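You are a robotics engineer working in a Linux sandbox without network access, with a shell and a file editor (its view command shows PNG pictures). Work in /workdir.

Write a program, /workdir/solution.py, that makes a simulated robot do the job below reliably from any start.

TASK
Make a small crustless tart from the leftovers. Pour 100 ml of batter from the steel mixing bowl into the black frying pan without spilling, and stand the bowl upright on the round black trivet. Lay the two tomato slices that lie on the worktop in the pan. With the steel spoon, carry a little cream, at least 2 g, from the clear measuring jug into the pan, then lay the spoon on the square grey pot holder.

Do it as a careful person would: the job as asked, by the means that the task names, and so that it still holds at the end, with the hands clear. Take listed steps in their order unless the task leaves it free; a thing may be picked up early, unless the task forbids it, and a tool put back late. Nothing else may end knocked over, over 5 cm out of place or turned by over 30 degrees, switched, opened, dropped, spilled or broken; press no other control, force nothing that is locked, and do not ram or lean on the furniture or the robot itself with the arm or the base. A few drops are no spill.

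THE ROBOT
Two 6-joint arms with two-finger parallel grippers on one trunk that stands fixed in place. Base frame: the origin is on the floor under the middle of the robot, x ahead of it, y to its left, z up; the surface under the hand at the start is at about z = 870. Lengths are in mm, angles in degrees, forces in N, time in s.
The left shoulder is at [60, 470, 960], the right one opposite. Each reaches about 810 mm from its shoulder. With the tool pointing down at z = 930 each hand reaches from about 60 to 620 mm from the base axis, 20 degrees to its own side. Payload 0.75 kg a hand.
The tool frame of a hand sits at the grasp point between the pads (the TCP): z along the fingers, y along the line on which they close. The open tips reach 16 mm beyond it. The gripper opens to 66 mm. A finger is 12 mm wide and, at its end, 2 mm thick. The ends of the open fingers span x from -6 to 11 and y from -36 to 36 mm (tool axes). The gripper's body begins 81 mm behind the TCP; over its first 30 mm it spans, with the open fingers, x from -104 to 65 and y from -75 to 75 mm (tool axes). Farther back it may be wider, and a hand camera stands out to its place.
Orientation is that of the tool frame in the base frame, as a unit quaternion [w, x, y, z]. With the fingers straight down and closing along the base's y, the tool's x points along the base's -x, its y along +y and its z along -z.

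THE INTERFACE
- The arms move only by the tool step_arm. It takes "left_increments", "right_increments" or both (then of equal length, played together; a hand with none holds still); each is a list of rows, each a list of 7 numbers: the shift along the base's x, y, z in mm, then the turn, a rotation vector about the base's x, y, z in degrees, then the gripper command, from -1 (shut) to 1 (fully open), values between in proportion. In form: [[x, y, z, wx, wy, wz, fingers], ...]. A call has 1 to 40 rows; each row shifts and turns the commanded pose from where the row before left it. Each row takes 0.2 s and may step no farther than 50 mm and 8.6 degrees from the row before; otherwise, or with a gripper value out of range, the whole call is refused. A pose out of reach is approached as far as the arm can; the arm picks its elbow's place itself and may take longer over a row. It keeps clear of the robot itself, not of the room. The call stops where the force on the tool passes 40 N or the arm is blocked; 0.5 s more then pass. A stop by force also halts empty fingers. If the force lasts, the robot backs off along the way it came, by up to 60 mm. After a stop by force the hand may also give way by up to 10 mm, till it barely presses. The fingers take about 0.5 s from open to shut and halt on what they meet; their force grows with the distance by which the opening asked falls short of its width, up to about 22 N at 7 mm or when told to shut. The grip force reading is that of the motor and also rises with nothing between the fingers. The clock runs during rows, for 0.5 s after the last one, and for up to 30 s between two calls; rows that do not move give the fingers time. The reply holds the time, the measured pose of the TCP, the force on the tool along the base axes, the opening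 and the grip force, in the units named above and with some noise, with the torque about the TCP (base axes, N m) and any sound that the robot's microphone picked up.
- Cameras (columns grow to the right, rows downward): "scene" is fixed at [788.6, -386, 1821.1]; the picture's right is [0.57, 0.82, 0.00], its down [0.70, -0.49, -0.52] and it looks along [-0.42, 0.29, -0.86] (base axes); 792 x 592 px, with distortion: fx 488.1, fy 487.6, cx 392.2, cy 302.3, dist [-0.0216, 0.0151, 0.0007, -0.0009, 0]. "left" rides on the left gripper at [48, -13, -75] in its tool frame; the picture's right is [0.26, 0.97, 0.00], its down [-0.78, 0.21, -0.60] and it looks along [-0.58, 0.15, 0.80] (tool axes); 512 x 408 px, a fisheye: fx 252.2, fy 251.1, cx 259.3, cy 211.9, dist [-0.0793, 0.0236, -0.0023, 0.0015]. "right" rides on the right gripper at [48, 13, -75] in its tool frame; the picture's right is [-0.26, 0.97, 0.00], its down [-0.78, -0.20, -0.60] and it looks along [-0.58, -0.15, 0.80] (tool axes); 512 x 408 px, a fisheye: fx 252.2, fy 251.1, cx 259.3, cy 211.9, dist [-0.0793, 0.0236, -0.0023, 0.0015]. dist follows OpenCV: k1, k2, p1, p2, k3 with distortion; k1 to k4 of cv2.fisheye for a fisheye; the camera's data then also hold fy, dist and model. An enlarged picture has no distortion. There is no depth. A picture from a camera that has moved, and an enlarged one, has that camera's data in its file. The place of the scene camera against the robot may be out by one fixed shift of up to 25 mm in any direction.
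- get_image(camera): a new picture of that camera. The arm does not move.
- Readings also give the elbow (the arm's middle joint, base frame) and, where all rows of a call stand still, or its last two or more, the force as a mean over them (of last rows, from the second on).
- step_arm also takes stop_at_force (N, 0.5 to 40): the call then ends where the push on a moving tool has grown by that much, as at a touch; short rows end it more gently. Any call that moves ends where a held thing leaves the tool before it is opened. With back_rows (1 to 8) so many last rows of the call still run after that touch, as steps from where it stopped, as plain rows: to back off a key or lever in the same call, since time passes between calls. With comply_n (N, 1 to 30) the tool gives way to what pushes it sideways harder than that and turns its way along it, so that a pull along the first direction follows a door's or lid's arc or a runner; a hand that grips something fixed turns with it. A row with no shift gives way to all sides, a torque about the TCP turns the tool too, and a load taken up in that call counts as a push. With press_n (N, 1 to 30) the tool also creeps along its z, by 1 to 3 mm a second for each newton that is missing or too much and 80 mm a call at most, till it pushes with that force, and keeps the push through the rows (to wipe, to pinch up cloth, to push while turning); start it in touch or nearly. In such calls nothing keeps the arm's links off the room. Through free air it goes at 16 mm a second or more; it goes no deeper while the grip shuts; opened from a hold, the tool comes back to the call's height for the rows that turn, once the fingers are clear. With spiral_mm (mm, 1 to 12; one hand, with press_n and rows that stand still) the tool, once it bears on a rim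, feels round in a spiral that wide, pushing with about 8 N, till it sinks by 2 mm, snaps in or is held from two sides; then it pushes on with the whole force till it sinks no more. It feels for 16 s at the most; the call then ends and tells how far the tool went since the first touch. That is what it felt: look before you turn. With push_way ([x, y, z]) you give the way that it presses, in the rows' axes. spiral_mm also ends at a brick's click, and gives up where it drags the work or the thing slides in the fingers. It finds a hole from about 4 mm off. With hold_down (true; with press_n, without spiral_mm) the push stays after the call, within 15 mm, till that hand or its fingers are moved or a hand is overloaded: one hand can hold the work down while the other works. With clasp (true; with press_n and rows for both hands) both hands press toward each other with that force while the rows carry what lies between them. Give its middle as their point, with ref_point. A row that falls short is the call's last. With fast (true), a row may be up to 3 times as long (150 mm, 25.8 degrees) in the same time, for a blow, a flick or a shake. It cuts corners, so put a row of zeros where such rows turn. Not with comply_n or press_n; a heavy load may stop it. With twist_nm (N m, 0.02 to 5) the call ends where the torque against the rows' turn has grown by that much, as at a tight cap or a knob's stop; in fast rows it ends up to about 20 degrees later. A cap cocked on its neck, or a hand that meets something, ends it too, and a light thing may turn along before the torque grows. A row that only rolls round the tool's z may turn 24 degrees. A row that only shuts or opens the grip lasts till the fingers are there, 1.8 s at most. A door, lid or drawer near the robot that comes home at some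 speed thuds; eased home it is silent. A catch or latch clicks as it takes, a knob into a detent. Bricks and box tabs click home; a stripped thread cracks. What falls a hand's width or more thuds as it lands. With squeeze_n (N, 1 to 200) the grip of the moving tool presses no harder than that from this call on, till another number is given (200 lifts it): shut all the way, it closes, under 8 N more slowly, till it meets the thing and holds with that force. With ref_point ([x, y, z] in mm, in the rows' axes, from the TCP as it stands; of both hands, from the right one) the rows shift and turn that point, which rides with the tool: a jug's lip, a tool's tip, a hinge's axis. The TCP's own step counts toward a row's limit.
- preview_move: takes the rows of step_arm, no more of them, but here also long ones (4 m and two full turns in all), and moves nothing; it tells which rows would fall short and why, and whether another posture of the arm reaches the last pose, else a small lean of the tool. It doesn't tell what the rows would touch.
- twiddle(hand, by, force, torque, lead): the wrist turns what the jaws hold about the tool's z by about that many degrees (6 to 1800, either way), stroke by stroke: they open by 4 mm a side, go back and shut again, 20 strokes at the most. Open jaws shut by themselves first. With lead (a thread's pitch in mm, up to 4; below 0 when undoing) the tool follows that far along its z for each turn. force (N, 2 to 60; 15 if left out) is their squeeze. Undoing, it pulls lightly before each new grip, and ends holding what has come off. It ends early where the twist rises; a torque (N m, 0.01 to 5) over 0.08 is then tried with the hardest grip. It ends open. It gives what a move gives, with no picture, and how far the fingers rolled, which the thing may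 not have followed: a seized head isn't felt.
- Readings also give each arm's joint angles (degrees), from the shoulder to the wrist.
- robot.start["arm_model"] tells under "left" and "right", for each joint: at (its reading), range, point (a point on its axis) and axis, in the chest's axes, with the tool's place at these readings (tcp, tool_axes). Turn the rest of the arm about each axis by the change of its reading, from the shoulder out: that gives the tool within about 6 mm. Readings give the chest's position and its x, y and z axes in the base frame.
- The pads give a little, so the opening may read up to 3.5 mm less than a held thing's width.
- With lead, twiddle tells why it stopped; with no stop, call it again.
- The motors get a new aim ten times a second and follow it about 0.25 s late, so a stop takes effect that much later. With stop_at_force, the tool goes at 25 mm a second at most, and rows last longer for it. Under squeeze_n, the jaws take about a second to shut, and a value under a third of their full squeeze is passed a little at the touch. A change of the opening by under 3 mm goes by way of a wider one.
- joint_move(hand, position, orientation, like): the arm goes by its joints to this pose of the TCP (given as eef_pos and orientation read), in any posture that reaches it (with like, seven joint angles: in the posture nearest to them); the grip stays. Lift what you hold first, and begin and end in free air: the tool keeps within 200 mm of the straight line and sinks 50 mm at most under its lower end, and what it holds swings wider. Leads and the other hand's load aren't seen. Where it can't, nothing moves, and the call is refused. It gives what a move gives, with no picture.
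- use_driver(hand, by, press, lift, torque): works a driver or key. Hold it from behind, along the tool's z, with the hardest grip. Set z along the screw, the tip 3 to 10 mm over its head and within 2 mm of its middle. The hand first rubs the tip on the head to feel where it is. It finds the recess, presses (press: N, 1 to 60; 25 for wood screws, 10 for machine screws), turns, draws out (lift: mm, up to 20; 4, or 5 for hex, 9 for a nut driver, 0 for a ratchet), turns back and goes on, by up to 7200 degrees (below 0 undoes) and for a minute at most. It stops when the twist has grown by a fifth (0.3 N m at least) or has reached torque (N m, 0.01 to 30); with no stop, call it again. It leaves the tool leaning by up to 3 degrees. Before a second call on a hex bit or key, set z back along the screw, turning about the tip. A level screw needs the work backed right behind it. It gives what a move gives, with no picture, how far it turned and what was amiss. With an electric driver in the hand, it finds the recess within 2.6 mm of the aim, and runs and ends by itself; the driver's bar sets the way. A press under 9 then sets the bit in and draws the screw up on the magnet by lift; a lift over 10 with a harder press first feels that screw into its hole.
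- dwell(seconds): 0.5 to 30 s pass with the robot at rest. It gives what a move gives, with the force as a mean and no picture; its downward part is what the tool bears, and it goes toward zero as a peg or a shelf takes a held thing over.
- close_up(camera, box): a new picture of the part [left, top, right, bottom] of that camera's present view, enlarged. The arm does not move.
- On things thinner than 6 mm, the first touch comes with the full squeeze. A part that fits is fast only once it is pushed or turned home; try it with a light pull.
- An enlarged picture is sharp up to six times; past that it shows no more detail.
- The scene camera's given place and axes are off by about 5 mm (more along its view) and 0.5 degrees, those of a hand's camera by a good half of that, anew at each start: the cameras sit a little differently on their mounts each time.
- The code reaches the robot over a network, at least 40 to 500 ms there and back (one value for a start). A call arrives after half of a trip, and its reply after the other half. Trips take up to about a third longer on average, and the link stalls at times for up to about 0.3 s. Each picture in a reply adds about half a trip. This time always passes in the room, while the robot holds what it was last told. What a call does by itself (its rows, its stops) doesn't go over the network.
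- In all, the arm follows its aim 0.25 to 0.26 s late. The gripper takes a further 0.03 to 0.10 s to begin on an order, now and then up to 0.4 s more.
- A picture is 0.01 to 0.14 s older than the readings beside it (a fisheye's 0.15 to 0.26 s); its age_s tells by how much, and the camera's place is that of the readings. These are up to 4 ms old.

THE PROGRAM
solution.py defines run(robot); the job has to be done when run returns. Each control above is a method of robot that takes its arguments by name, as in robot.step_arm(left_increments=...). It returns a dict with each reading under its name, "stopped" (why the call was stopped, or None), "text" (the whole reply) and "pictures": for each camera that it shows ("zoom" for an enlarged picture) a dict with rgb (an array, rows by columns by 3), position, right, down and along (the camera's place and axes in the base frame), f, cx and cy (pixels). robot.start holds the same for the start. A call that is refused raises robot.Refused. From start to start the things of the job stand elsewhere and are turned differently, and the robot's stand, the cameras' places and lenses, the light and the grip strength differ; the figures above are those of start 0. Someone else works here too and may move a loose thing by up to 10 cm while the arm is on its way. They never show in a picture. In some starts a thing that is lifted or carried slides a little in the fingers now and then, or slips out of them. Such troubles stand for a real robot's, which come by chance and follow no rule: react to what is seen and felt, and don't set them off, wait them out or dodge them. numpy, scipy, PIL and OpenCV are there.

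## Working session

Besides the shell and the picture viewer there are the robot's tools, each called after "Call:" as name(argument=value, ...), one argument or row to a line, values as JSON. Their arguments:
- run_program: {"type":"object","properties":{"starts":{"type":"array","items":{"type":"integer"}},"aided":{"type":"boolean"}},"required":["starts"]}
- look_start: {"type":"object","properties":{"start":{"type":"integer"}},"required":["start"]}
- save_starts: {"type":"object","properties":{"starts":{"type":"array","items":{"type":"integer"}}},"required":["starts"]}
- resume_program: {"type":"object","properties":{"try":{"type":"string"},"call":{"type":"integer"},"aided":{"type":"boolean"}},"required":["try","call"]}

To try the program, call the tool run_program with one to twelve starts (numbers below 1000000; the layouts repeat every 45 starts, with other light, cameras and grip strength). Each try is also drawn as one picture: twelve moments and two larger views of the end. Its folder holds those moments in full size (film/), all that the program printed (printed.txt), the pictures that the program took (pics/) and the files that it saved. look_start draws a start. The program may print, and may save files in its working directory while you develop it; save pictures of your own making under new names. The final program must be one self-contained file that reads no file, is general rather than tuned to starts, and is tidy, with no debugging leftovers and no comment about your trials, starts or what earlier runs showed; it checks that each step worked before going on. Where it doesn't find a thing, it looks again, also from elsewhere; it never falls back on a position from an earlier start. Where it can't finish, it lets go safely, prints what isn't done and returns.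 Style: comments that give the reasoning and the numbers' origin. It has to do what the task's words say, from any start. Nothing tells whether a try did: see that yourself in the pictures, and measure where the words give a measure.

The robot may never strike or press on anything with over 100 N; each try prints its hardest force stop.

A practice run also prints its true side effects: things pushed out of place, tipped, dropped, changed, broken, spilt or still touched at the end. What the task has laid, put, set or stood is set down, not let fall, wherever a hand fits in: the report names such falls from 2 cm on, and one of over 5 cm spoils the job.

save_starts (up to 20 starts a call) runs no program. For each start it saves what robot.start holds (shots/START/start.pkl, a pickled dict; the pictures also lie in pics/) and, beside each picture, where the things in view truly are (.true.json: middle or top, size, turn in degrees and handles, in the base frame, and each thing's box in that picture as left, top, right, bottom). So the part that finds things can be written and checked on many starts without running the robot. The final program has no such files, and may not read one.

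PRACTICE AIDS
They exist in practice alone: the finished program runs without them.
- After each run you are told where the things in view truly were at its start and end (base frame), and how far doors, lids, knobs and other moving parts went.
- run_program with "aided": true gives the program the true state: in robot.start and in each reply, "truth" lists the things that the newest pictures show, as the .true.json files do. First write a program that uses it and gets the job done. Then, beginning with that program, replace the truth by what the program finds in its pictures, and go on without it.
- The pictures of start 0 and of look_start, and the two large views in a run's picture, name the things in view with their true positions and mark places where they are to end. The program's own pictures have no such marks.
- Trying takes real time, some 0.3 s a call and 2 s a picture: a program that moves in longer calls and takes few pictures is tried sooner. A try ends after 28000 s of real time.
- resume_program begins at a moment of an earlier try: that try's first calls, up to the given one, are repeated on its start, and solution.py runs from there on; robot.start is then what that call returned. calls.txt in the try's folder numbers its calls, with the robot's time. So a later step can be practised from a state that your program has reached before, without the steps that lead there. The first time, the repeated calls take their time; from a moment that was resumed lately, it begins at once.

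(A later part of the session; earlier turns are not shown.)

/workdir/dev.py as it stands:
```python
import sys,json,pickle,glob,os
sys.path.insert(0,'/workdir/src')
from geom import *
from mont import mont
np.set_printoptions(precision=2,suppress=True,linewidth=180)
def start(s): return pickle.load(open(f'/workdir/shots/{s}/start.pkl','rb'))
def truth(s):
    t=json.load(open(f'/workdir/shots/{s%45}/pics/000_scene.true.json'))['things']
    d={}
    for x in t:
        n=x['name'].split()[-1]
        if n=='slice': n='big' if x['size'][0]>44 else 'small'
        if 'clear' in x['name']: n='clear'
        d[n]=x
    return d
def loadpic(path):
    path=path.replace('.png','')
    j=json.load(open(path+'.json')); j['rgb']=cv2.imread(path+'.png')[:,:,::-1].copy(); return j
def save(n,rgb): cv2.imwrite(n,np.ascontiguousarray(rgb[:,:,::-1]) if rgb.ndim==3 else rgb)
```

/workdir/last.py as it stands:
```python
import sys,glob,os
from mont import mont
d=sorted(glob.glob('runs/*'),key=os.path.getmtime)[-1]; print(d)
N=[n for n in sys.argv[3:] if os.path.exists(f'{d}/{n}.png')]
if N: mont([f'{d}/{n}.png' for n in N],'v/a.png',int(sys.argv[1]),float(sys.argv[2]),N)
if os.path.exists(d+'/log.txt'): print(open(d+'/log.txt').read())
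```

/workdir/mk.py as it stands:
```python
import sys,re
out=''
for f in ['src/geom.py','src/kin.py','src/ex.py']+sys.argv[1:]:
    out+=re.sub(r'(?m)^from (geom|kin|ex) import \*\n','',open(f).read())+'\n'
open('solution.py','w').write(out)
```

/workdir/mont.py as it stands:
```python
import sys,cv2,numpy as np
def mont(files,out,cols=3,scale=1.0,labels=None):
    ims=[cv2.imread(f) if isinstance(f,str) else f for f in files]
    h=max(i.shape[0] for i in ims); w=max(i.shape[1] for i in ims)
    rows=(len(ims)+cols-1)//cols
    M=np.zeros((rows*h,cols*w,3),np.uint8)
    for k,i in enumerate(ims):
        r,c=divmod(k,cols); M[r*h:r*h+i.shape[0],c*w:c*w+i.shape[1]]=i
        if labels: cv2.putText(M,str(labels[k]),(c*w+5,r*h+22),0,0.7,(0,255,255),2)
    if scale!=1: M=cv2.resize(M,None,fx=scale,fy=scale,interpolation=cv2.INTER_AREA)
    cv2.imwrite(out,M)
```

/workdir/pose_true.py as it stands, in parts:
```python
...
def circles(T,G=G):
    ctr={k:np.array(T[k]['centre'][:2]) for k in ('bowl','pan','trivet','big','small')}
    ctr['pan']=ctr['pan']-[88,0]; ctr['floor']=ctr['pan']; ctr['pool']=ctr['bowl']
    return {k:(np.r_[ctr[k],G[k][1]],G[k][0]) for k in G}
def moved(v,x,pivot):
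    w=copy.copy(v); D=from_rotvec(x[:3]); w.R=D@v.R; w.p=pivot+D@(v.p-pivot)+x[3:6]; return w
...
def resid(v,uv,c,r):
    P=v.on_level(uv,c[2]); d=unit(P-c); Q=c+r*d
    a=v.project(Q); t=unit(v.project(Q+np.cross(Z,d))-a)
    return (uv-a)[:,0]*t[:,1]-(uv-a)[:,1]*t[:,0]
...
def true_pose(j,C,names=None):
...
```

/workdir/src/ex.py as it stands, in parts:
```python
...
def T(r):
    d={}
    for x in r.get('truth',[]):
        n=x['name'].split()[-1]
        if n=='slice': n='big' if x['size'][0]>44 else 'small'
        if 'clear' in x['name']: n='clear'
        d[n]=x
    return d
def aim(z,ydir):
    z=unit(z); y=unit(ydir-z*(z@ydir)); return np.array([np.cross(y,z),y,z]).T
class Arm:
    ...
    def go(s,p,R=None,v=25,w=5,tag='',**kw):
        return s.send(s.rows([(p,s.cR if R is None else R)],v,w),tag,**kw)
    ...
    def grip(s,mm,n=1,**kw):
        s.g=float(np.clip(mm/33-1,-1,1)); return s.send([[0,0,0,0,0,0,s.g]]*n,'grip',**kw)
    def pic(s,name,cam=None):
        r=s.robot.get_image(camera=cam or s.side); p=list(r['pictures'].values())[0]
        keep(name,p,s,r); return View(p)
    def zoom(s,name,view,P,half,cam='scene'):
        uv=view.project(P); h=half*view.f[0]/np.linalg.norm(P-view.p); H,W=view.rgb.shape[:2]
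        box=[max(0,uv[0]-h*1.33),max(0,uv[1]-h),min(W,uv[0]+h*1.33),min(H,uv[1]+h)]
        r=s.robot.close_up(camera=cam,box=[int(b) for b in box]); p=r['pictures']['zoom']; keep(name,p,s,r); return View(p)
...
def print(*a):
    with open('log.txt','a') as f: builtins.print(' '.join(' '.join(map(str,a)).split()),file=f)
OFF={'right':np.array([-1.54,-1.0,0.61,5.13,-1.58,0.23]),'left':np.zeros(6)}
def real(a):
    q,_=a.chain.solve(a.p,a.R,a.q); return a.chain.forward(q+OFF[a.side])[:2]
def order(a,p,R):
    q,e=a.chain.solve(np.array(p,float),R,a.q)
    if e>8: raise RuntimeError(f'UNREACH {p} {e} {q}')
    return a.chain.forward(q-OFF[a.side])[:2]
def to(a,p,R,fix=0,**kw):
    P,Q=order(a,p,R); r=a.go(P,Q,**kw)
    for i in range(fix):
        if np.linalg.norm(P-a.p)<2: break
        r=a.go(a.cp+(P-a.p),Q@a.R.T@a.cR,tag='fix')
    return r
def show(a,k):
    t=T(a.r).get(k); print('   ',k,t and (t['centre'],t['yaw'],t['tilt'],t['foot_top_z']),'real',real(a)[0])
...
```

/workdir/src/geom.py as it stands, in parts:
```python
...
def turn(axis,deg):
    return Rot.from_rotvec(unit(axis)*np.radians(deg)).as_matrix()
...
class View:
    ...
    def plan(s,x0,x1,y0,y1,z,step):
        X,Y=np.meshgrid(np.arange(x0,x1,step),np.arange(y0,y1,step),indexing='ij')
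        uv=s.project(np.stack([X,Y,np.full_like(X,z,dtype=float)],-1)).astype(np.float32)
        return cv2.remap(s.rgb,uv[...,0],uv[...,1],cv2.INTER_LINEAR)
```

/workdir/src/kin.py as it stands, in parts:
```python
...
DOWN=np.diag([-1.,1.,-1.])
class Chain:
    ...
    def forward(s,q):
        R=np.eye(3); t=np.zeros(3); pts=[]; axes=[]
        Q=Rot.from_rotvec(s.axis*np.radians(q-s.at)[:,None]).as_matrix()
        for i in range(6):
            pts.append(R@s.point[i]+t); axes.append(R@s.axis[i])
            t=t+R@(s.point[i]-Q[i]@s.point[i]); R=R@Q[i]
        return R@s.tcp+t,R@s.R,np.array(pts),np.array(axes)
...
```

View /workdir/v/a.png

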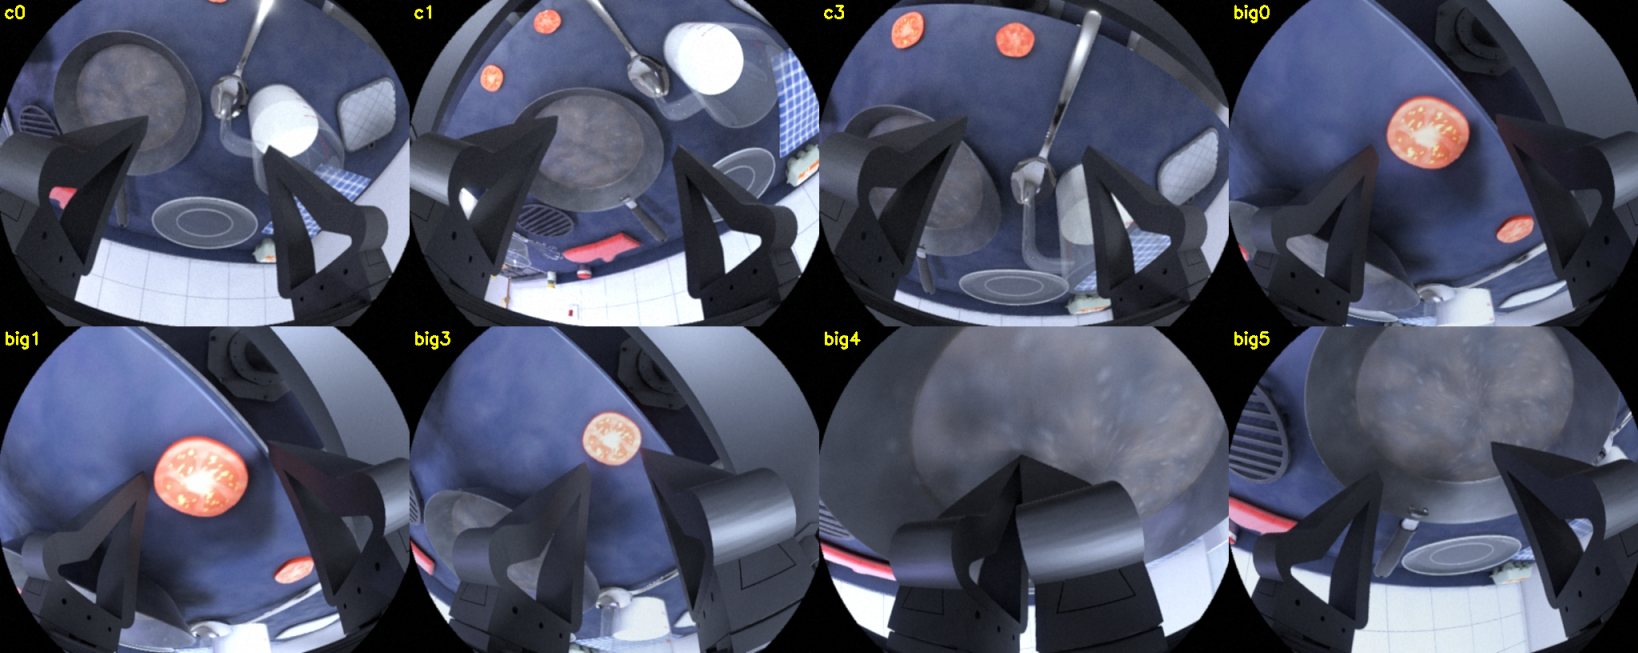

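```bash
cd /workdir && cat > ba2.py <<'E'
from pose_true import *
G2=dict(bowl=(110.3,975),pan=(140,920),floor=(106,878),trivet=(90,887),big=(24.3,874),small=(20.8,874))
C=circles(truth(30),G2); ch=Chain(start(0),'left'); D=[]
for k in range(5):
    j=loadpic(f'runs/010_start30/c{k}'); x,E,e,ok=true_pose(j,C,['pan','floor','big','small','trivet']); print(x,e,{a:len(b) for a,b in E.items()})
    p,R,pts,ax=ch.forward(np.array(j['q'])); J=np.r_[ax.T,np.radians(np.cross(ax,p-pts).T)]
    if abs(x[2])<10: D.append((View(j),np.array(j['tcp']),J,E))
f=lambda a:np.concatenate([resid(moved(v,J@a,t),e,*C[k]) for v,t,J,E in D for k,e in E.items()]+[a/3])
a=least_squares(f,np.zeros(6),loss='soft_l1').x; print(a,np.median(abs(f(a))))
ims=[]
for v,t,J,E in D[:4]:
    w=moved(v,J@a,t); ims.append(w.plan(200,520,90,320,885,0.5)[:,:,::-1])
for v,t,J,E in D[:4]:
    w=moved(v,J@a,t); ims.append(np.vstack([w.plan(360,520,110,340,z,0.5)[:,:,::-1] for z in (932,1015)]))
mont(ims,'v/a.png',4)
E
python3 ba2.py
```

```text
[ 1.55  2.08 -1.12  1.66 -1.96 10.59] 0.33090741870287654 {'pan': 84, 'floor': 13}
[ 0.1   0.79 -0.66 -0.02  3.55  3.15] 0.3422490825210478 {'pan': 85, 'floor': 11, 'big': 24, 'small': 24, 'trivet': 31}
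[ 0.33 -0.02 -0.55 -2.9   2.3   7.17] 0.5747621269091553 {'pan': 78, 'floor': 14, 'big': 15, 'small': 12}
[ 0.27  1.04 -0.48 -0.75  1.31  4.37] 0.2732303036958788 {'pan': 45, 'big': 21, 'small': 24}
[-0.32  0.7  -0.77  1.44  5.07 -3.5 ] 0.2487352749681876 {'pan': 54, 'floor': 29, 'trivet': 17}
[-0.37 -0.25  0.01  0.64  0.57 -0.93] 0.6152261729672881
```

View /workdir/v/a.png

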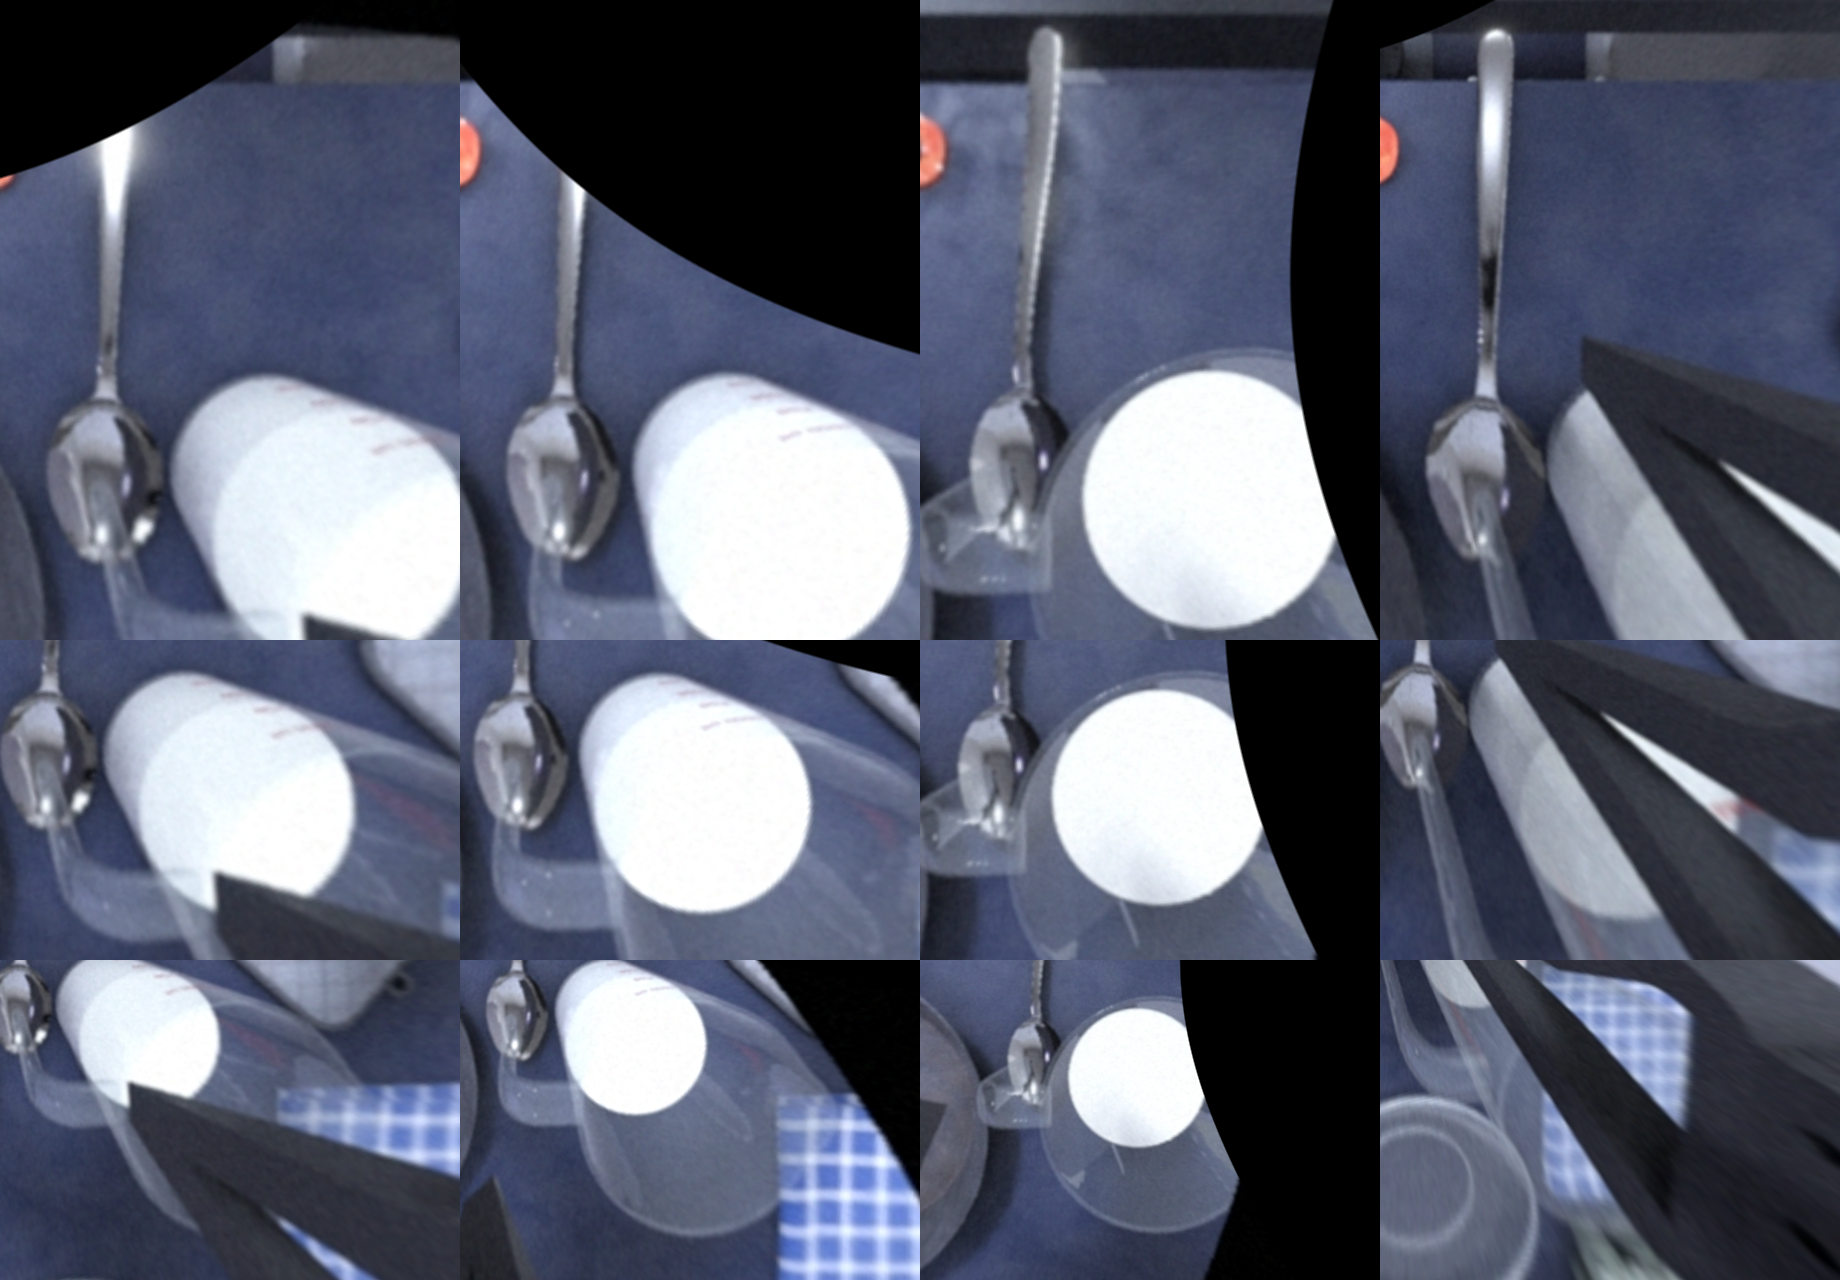

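```bash
cd /workdir && sed -i "s/'left':np.zeros(6)/'left':np.array([-0.37,-0.25,0.01,0.64,0.57,-0.93])/" src/ex.py && cat >> src/ex.py <<'E'
def touch(a,n=12):
    for i in range(n):
        z=a.p[2]; a.go(a.cp-Z*3,tag='dn')
        if z-a.p[2]<0.7 and a.p[2]-a.cp[2]>7: break
    a.go(np.r_[a.cp[:2],a.p[2]-1],tag='relax')
E
cat > exp/e6.py <<'E'
def run(robot):
    L,R=Arm(robot,'left'),Arm(robot,'right')
    t=T(robot.start); sc=View(robot.start['pictures']['scene'])
    R.go([330,-100,1060],aim(Y-0.5*Z,-X),v=35,w=8)
    G=turn(Y,-40)@DOWN; z=G[:,2]; tip=np.array([290,147,870.])
    L.g=0.1
    to(L,tip-z*16+Z*100,G,v=35,w=8); to(L,tip-z*16+Z*35,G,2); L.pic('g0')
    L.go(L.cp-Z*22,v=5); touch(L); L.pic('g1'); show(L,'spoon')
    L.grip(0); show(L,'spoon'); L.pic('g2'); L.zoom('s2',sc,tip+X*70,110)
    L.go(L.cp+Z*20,v=4); show(L,'spoon')
    L.go(L.cp-X*80,v=6); show(L,'spoon')
    L.go(L.cp+Z*170,v=15); show(L,'spoon'); L.grip(0,2); L.pic('g3')
    v=R.pic('r3'); R.zoom('rz3',v,np.array(T(L.r)['spoon']['centre']),140,'right')
E
python3 mk.py exp/e6.py
```

```text
(no output)
```

Call:
run_program(
  starts=[30],
  aided=true,
)

```text
start 30: the program ran to its end; ended at 29 s after 24 calls; force stops 0; side effects: spoon is still touched; picture: runs/011_start30/film.png
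truly, at the start (base frame, mm): steel mixing bowl middle [338.0, -319.0, 922.0], turned 76.0 degrees; frying pan middle [578.0, -30.0, 913.0], turned 0.0 degrees; trivet middle [600.0, -290.0, 879.0], turned -90.0 degrees; tomato slice middle [269.0, -51.0, 873.0], turned -28.0 degrees; tomato slice middle [273.0, 80.0, 873.0], turned 45.0 degrees; steel spoon middle [344.0, 146.0, 881.0], turned -1.0 degrees; measuring jug middle [440.0, 216.0, 942.0], turned -90.0 degrees; pot holder middle [370.0, 448.0, 876.0], turned -41.0 degrees
truly, at the end (base frame, mm): steel mixing bowl middle [338.0, -319.0, 922.0], turned 76.0 degrees; frying pan middle [578.0, -30.0, 913.0], turned 0.0 degrees; trivet middle [600.0, -290.0, 879.0], turned -90.0 degrees; tomato slice middle [269.0, -51.0, 873.0], turned -28.0 degrees; tomato slice middle [273.0, 80.0, 873.0], turned 45.0 degrees; steel spoon middle [245.0, 145.0, 1008.0], turned 13.0 degrees; measuring jug middle [440.0, 216.0, 942.0], turned -90.0 degrees; pot holder middle [370.0, 448.0, 876.0], turned -41.0 degrees
truly, parts that move: right base cupboard door turns from 0 (shut) to 108 (open) degrees: 0 at the start, 0 to 0 on the way, 0 at the end
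```

```bash
cd /workdir && python3 last.py 3 0.8 g0 g2 g3 r3 rz3 | sed 's/ q \[.*\]//' | cut -c1-150 | tail -36; tail -1 runs/011*/calls.txt
```

```text
runs/011_start30
r t=3.4 p [ 327.1 -101.1 1066.1] err [-2.9 -1.1 6.1] [0.1 0.1 0.8] F [0.1 1.4 5.2] w 65.9 0.1
l t=5.3 p [279.1 144.2 979.3] err [ 0.1 0.9 -2.5] [ 0.8 0.7 -0.1] F [ 4.5 -14.5 -0.6] w 36.0 0.0
l t=6.7 p [278.5 148.2 925.8] err [0. 4.9 9.4] [-0.9 -0.5 -0.2] F [ 0.5 -3.2 6.3] w 36.0 0.0
l fix t=7.8 p [277.6 146.6 911.4] err [-0.8 8.2 4.3] [-0.3 -0.4 -0.6] F [-2.8 13. 1.5] w 36.0 0.0
l fix t=8.7 p [277.6 142.6 915.6] err [-1.7 7.5 3.5] [-0. -0.5 -0.5] F [-3.1 13.7 -0.1] w 36.0 0.2
l t=10.8 p [278.5 137.8 898.6] err [-0.8 2.7 8.5] [-0.6 -0.5 -0.3] F [ 0.3 -3.3 7. ] w 36.0 0.2
l dn t=11.7 p [278.3 138. 895.5] err [-1. 2.9 8.4] [-0.5 -0.5 -0.2] F [ 0.2 -2.7 6.5] w 36.0 0.1
l dn t=12.6 p [278.2 138. 892.6] err [-1.1 2.9 8.5] [-0.6 -0.5 -0.2] F [ 0.5 -2.5 7. ] w 36.0 0.0
l dn t=13.5 p [278. 138. 889.1] err [-1.3 2.9 8. ] [-0.5 -0.5 -0.2] F [ 0.7 -3.3 6.7] w 36.0 0.1
l dn t=14.4 p [277.8 137.7 888.4] err [-1.5 2.6 10.3] [-0.5 -0.7 -0.3] F [-1.1 -1.6 10. ] w 36.2 0.7
l dn t=15.3 p [277.7 137.5 888.3] err [-1.6 2.4 13.2] [-0.6 -1. -0.5] F [-3.5 -1.8 14.2] w 36.5 2.2
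l relax t=16.2 p [277.5 138.5 888.5] err [-1.8 3.4 1.2] [ 0. -0.7 -1. ] F [ 1.4 -0.8 -3.3] w 36.5 1.5
spoon ([344.0, 146.0, 881.0], -1.0, 17, [862.0, 901.0]) real [279.1 142.2 889.5]
l grip t=17.6 p [276.4 138.2 888.3] err [-2.9 3.1 1. ] [ 0. -0.3 -1. ] F [ 1.2 -9.9 -0.1] w 14.1 33.0
spoon ([344.0, 142.0, 881.0], 1.0, 14, [863.0, 899.0]) real [277.9 141.8 889.3]
l t=20.1 p [274.5 142.9 898.5] err [-4.8 7.8 -8.8] [ 1.5 0.4 -0.8] F [ 0.5 0.9 -11.1] w 14.1 33.0
spoon ([342.0, 149.0, 887.0], 3.0, 18, [859.0, 915.0]) real [275.8 146.5 899.4]
l t=23.6 p [198.7 138.1 904. ] err [-0.6 3. -3.3] [ 0.8 -0.3 -0.8] F [ 2.1 -14. -6.8] w 13.8 33.1
spoon ([266.0, 145.0, 891.0], 3.0, 20, [857.0, 924.0]) real [200.2 141.5 904.9]
l t=26.7 p [ 197.6 135.2 1070.3] err [-1.7 0.1 -7. ] [ 1.5 -0.3 -0.9] F [ -0.1 -1.8 -10. ] w 1.4 32.3
spoon ([248.0, 145.0, 1010.0], 13.0, 99, [897.0, 1123.0]) real [ 198.1 138.7 1070.4]
l grip t=27.8 p [ 198. 135.3 1071.4] err [-1.3 0.2 -5.9] [ 1.5 -0.2 -0.8] F [-0.4 -0.7 -9.1] w 1.4 32.4

24 28.6 s close_up
```

View /workdir/v/a.png

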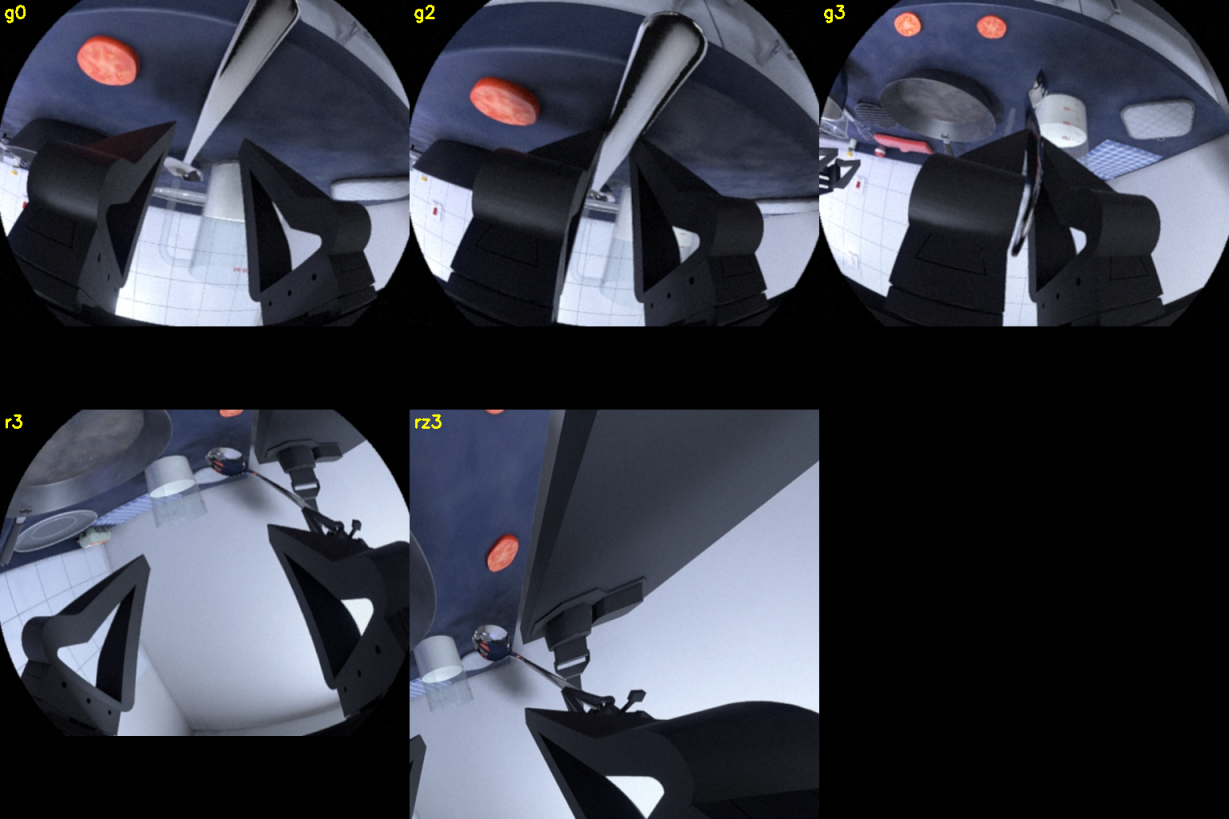

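```bash
cd /workdir && cat > exp/e7.py <<'E'
def show(a,k):
    t=T(a.r).get(k); d=np.array(t['centre'])-t['handles'][0]; print('>>',k,t['centre'],t['handles'],t['yaw'],t['tilt'],t['foot_top_z'],'real',real(a)[0],'w',a.w)
def run(robot):
    L,R=Arm(robot,'left'),Arm(robot,'right')
    t=T(robot.start); sc=View(robot.start['pictures']['scene'])
    R.go([290,-20,930],aim(Y+0.3*X-0.8*Z,-X),v=35,w=8)
    G=turn(Y,-40)@DOWN; z=G[:,2]
    L.g=-0.1
    for k,dx in enumerate((30,10,-10,-30)):
        s=T(L.r)['spoon']; tip=np.array([s['centre'][0]+dx+4,s['centre'][1]+2,870.])
        if k==0: to(L,tip-z*16+Z*100-X*50,G,v=35,w=8)
        to(L,tip-z*16+Z*45,G,v=8); to(L,tip-z*16+Z*20,G,v=5); 
        if k==0: v=R.pic('r0'); R.zoom('rz0',v,np.array([340,146,880.]),100,'right'); v=L.pic('g0')
        e=order(L,tip-z*16,G)[0]-L.p; L.go(L.cp+[e[0],e[1],-18],v=4); touch(L); print('>> dx',dx); show(L,'spoon')
        L.grip(0); show(L,'spoon')
        L.go(L.cp+Z*22,v=4); show(L,'spoon')
        L.go(L.cp+Z*12,v=4); show(L,'spoon'); L.grip(0,10); show(L,'spoon')
        R.zoom(f'rz{k+1}',R.pic('r0'),np.array([360,146,890.]),100,'right')
        L.go(L.cp-Z*34,v=4); touch(L); L.grip(30); show(L,'spoon'); L.go(L.cp+Z*45,v=10)
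E
python3 mk.py exp/e7.py
```

```text
(no output)
```

Call:
run_program(
  starts=[30],
  aided=true,
)

```text
start 30: the program ran to its end; ended at 110 s after 85 calls; force stops 0; side effects: none; picture: runs/012_start30/film.png
truly, at the start (base frame, mm): steel mixing bowl middle [338.0, -319.0, 922.0], turned 76.0 degrees; frying pan middle [578.0, -30.0, 913.0], turned 0.0 degrees; trivet middle [600.0, -290.0, 879.0], turned -90.0 degrees; tomato slice middle [269.0, -51.0, 873.0], turned -28.0 degrees; tomato slice middle [273.0, 80.0, 873.0], turned 45.0 degrees; steel spoon middle [344.0, 146.0, 881.0], turned -1.0 degrees; measuring jug middle [440.0, 216.0, 942.0], turned -90.0 degrees; pot holder middle [370.0, 448.0, 876.0], turned -41.0 degrees
truly, at the end (base frame, mm): steel mixing bowl middle [338.0, -319.0, 922.0], turned 76.0 degrees; frying pan middle [578.0, -30.0, 913.0], turned 0.0 degrees; trivet middle [600.0, -290.0, 879.0], turned -90.0 degrees; tomato slice middle [269.0, -51.0, 873.0], turned -28.0 degrees; tomato slice middle [273.0, 80.0, 873.0], turned 45.0 degrees; steel spoon middle [347.0, 153.0, 881.0], turned -1.0 degrees; measuring jug middle [441.0, 216.0, 942.0], turned -89.0 degrees; pot holder middle [370.0, 448.0, 876.0], turned -41.0 degrees
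truly, parts that move: right base cupboard door turns from 0 (shut) to 108 (open) degrees: 0 at the start, 0 to 0 on the way, 0 at the end
```

```bash
cd /workdir && python3 last.py 3 0.9 rz0 rz1 rz2 rz3 rz4 g0 | grep '>>' | sed 's/\.0//g' | cut -c1-150 | tail -36
```

```text
>> dx 30
>> spoon [344, 146, 881] [[307, 147, 881]] -1 17 [862, 901] real [367.6 147.6 889.7] w 30.1
>> spoon [344, 149, 881] [[307, 150, 880]] -2 4 [868, 893] real [366.7 148.1 889.7] w 5.4
>> spoon [341, 152, 889] [[304, 153, 889]] -2 5 [874, 904] real [364. 151.3 897.6] w 5.4
>> spoon [342, 152, 901] [[305, 153, 901]] -2 5 [886, 916] real [364.7 150.5 910.1] w 5.4
>> spoon [343, 151, 903] [[305, 152, 903]] -2 5 [888, 918] real [365.3 150.4 911.5] w 5.4
>> spoon [346, 149, 881] [[308, 150, 880]] -2 0 [870, 892] real [368.8 148.6 889.6] w 30.6
>> dx 10
>> spoon [346, 149, 881] [[308, 150, 880]] -2 0 [870, 892] real [349.3 150.9 889.5] w 30.2
>> spoon [346, 151, 881] [[308, 153, 881]] -3 5 [867, 894] real [348.4 151.7 889.6] w 7
>> spoon [343, 154, 890] [[305, 156, 890]] -3 4 [874, 905] real [345.4 154.5 898.3] w 7
>> spoon [343, 154, 902] [[305, 155, 902]] -3 4 [886, 917] real [345.6 154.1 910.7] w 7
>> spoon [343, 153, 903] [[306, 155, 903]] -3 4 [888, 919] real [346.1 153.7 911.6] w 6.9
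>> spoon [346, 150, 881] [[308, 151, 880]] -3 1 [870, 892] real [348.5 154.7 889.9] w 29.4
>> dx -10
>> spoon [346, 150, 881] [[308, 151, 880]] -3 0 [870, 892] real [329.9 153.3 889.5] w 30.2
>> spoon [346, 152, 881] [[308, 154, 880]] -4 1 [869, 892] real [328.8 152.9 889.6] w 10.1
>> spoon [343, 156, 890] [[305, 158, 891]] -3 2 [875, 905] real [326.2 156.6 899.5] w 10.1
>> spoon [343, 155, 901] [[306, 157, 906]] -3 8 [872, 930] real [326.4 155.5 911.5] w 9.9
>> spoon [343, 155, 902] [[306, 156, 907]] -3 8 [872, 932] real [326.7 155.1 913. ] w 9.9
>> spoon [347, 151, 881] [[309, 152, 880]] -2 0 [870, 892] real [330.2 154.2 889.7] w 29.6
>> dx -30
>> spoon [347, 151, 881] [[309, 152, 880]] -2 0 [870, 892] real [310.4 152.6 889.4] w 30.2
>> spoon [346, 152, 881] [[309, 153, 880]] -2 1 [870, 892] real [309.7 153.3 889.5] w 12
>> spoon [344, 155, 889] [[307, 157, 892]] -3 5 [867, 911] real [307.3 156.3 900.7] w 12
>> spoon [343, 155, 897] [[306, 157, 903]] -3 10 [864, 931] real [306.9 156.4 912.5] w 12
>> spoon [344, 155, 898] [[307, 156, 905]] -2 10 [864, 933] real [307.2 155.6 913.8] w 12
>> spoon [347, 153, 881] [[309, 153, 880]] -1 0 [870, 892] real [310.1 153.2 889.5] w 30.1
```

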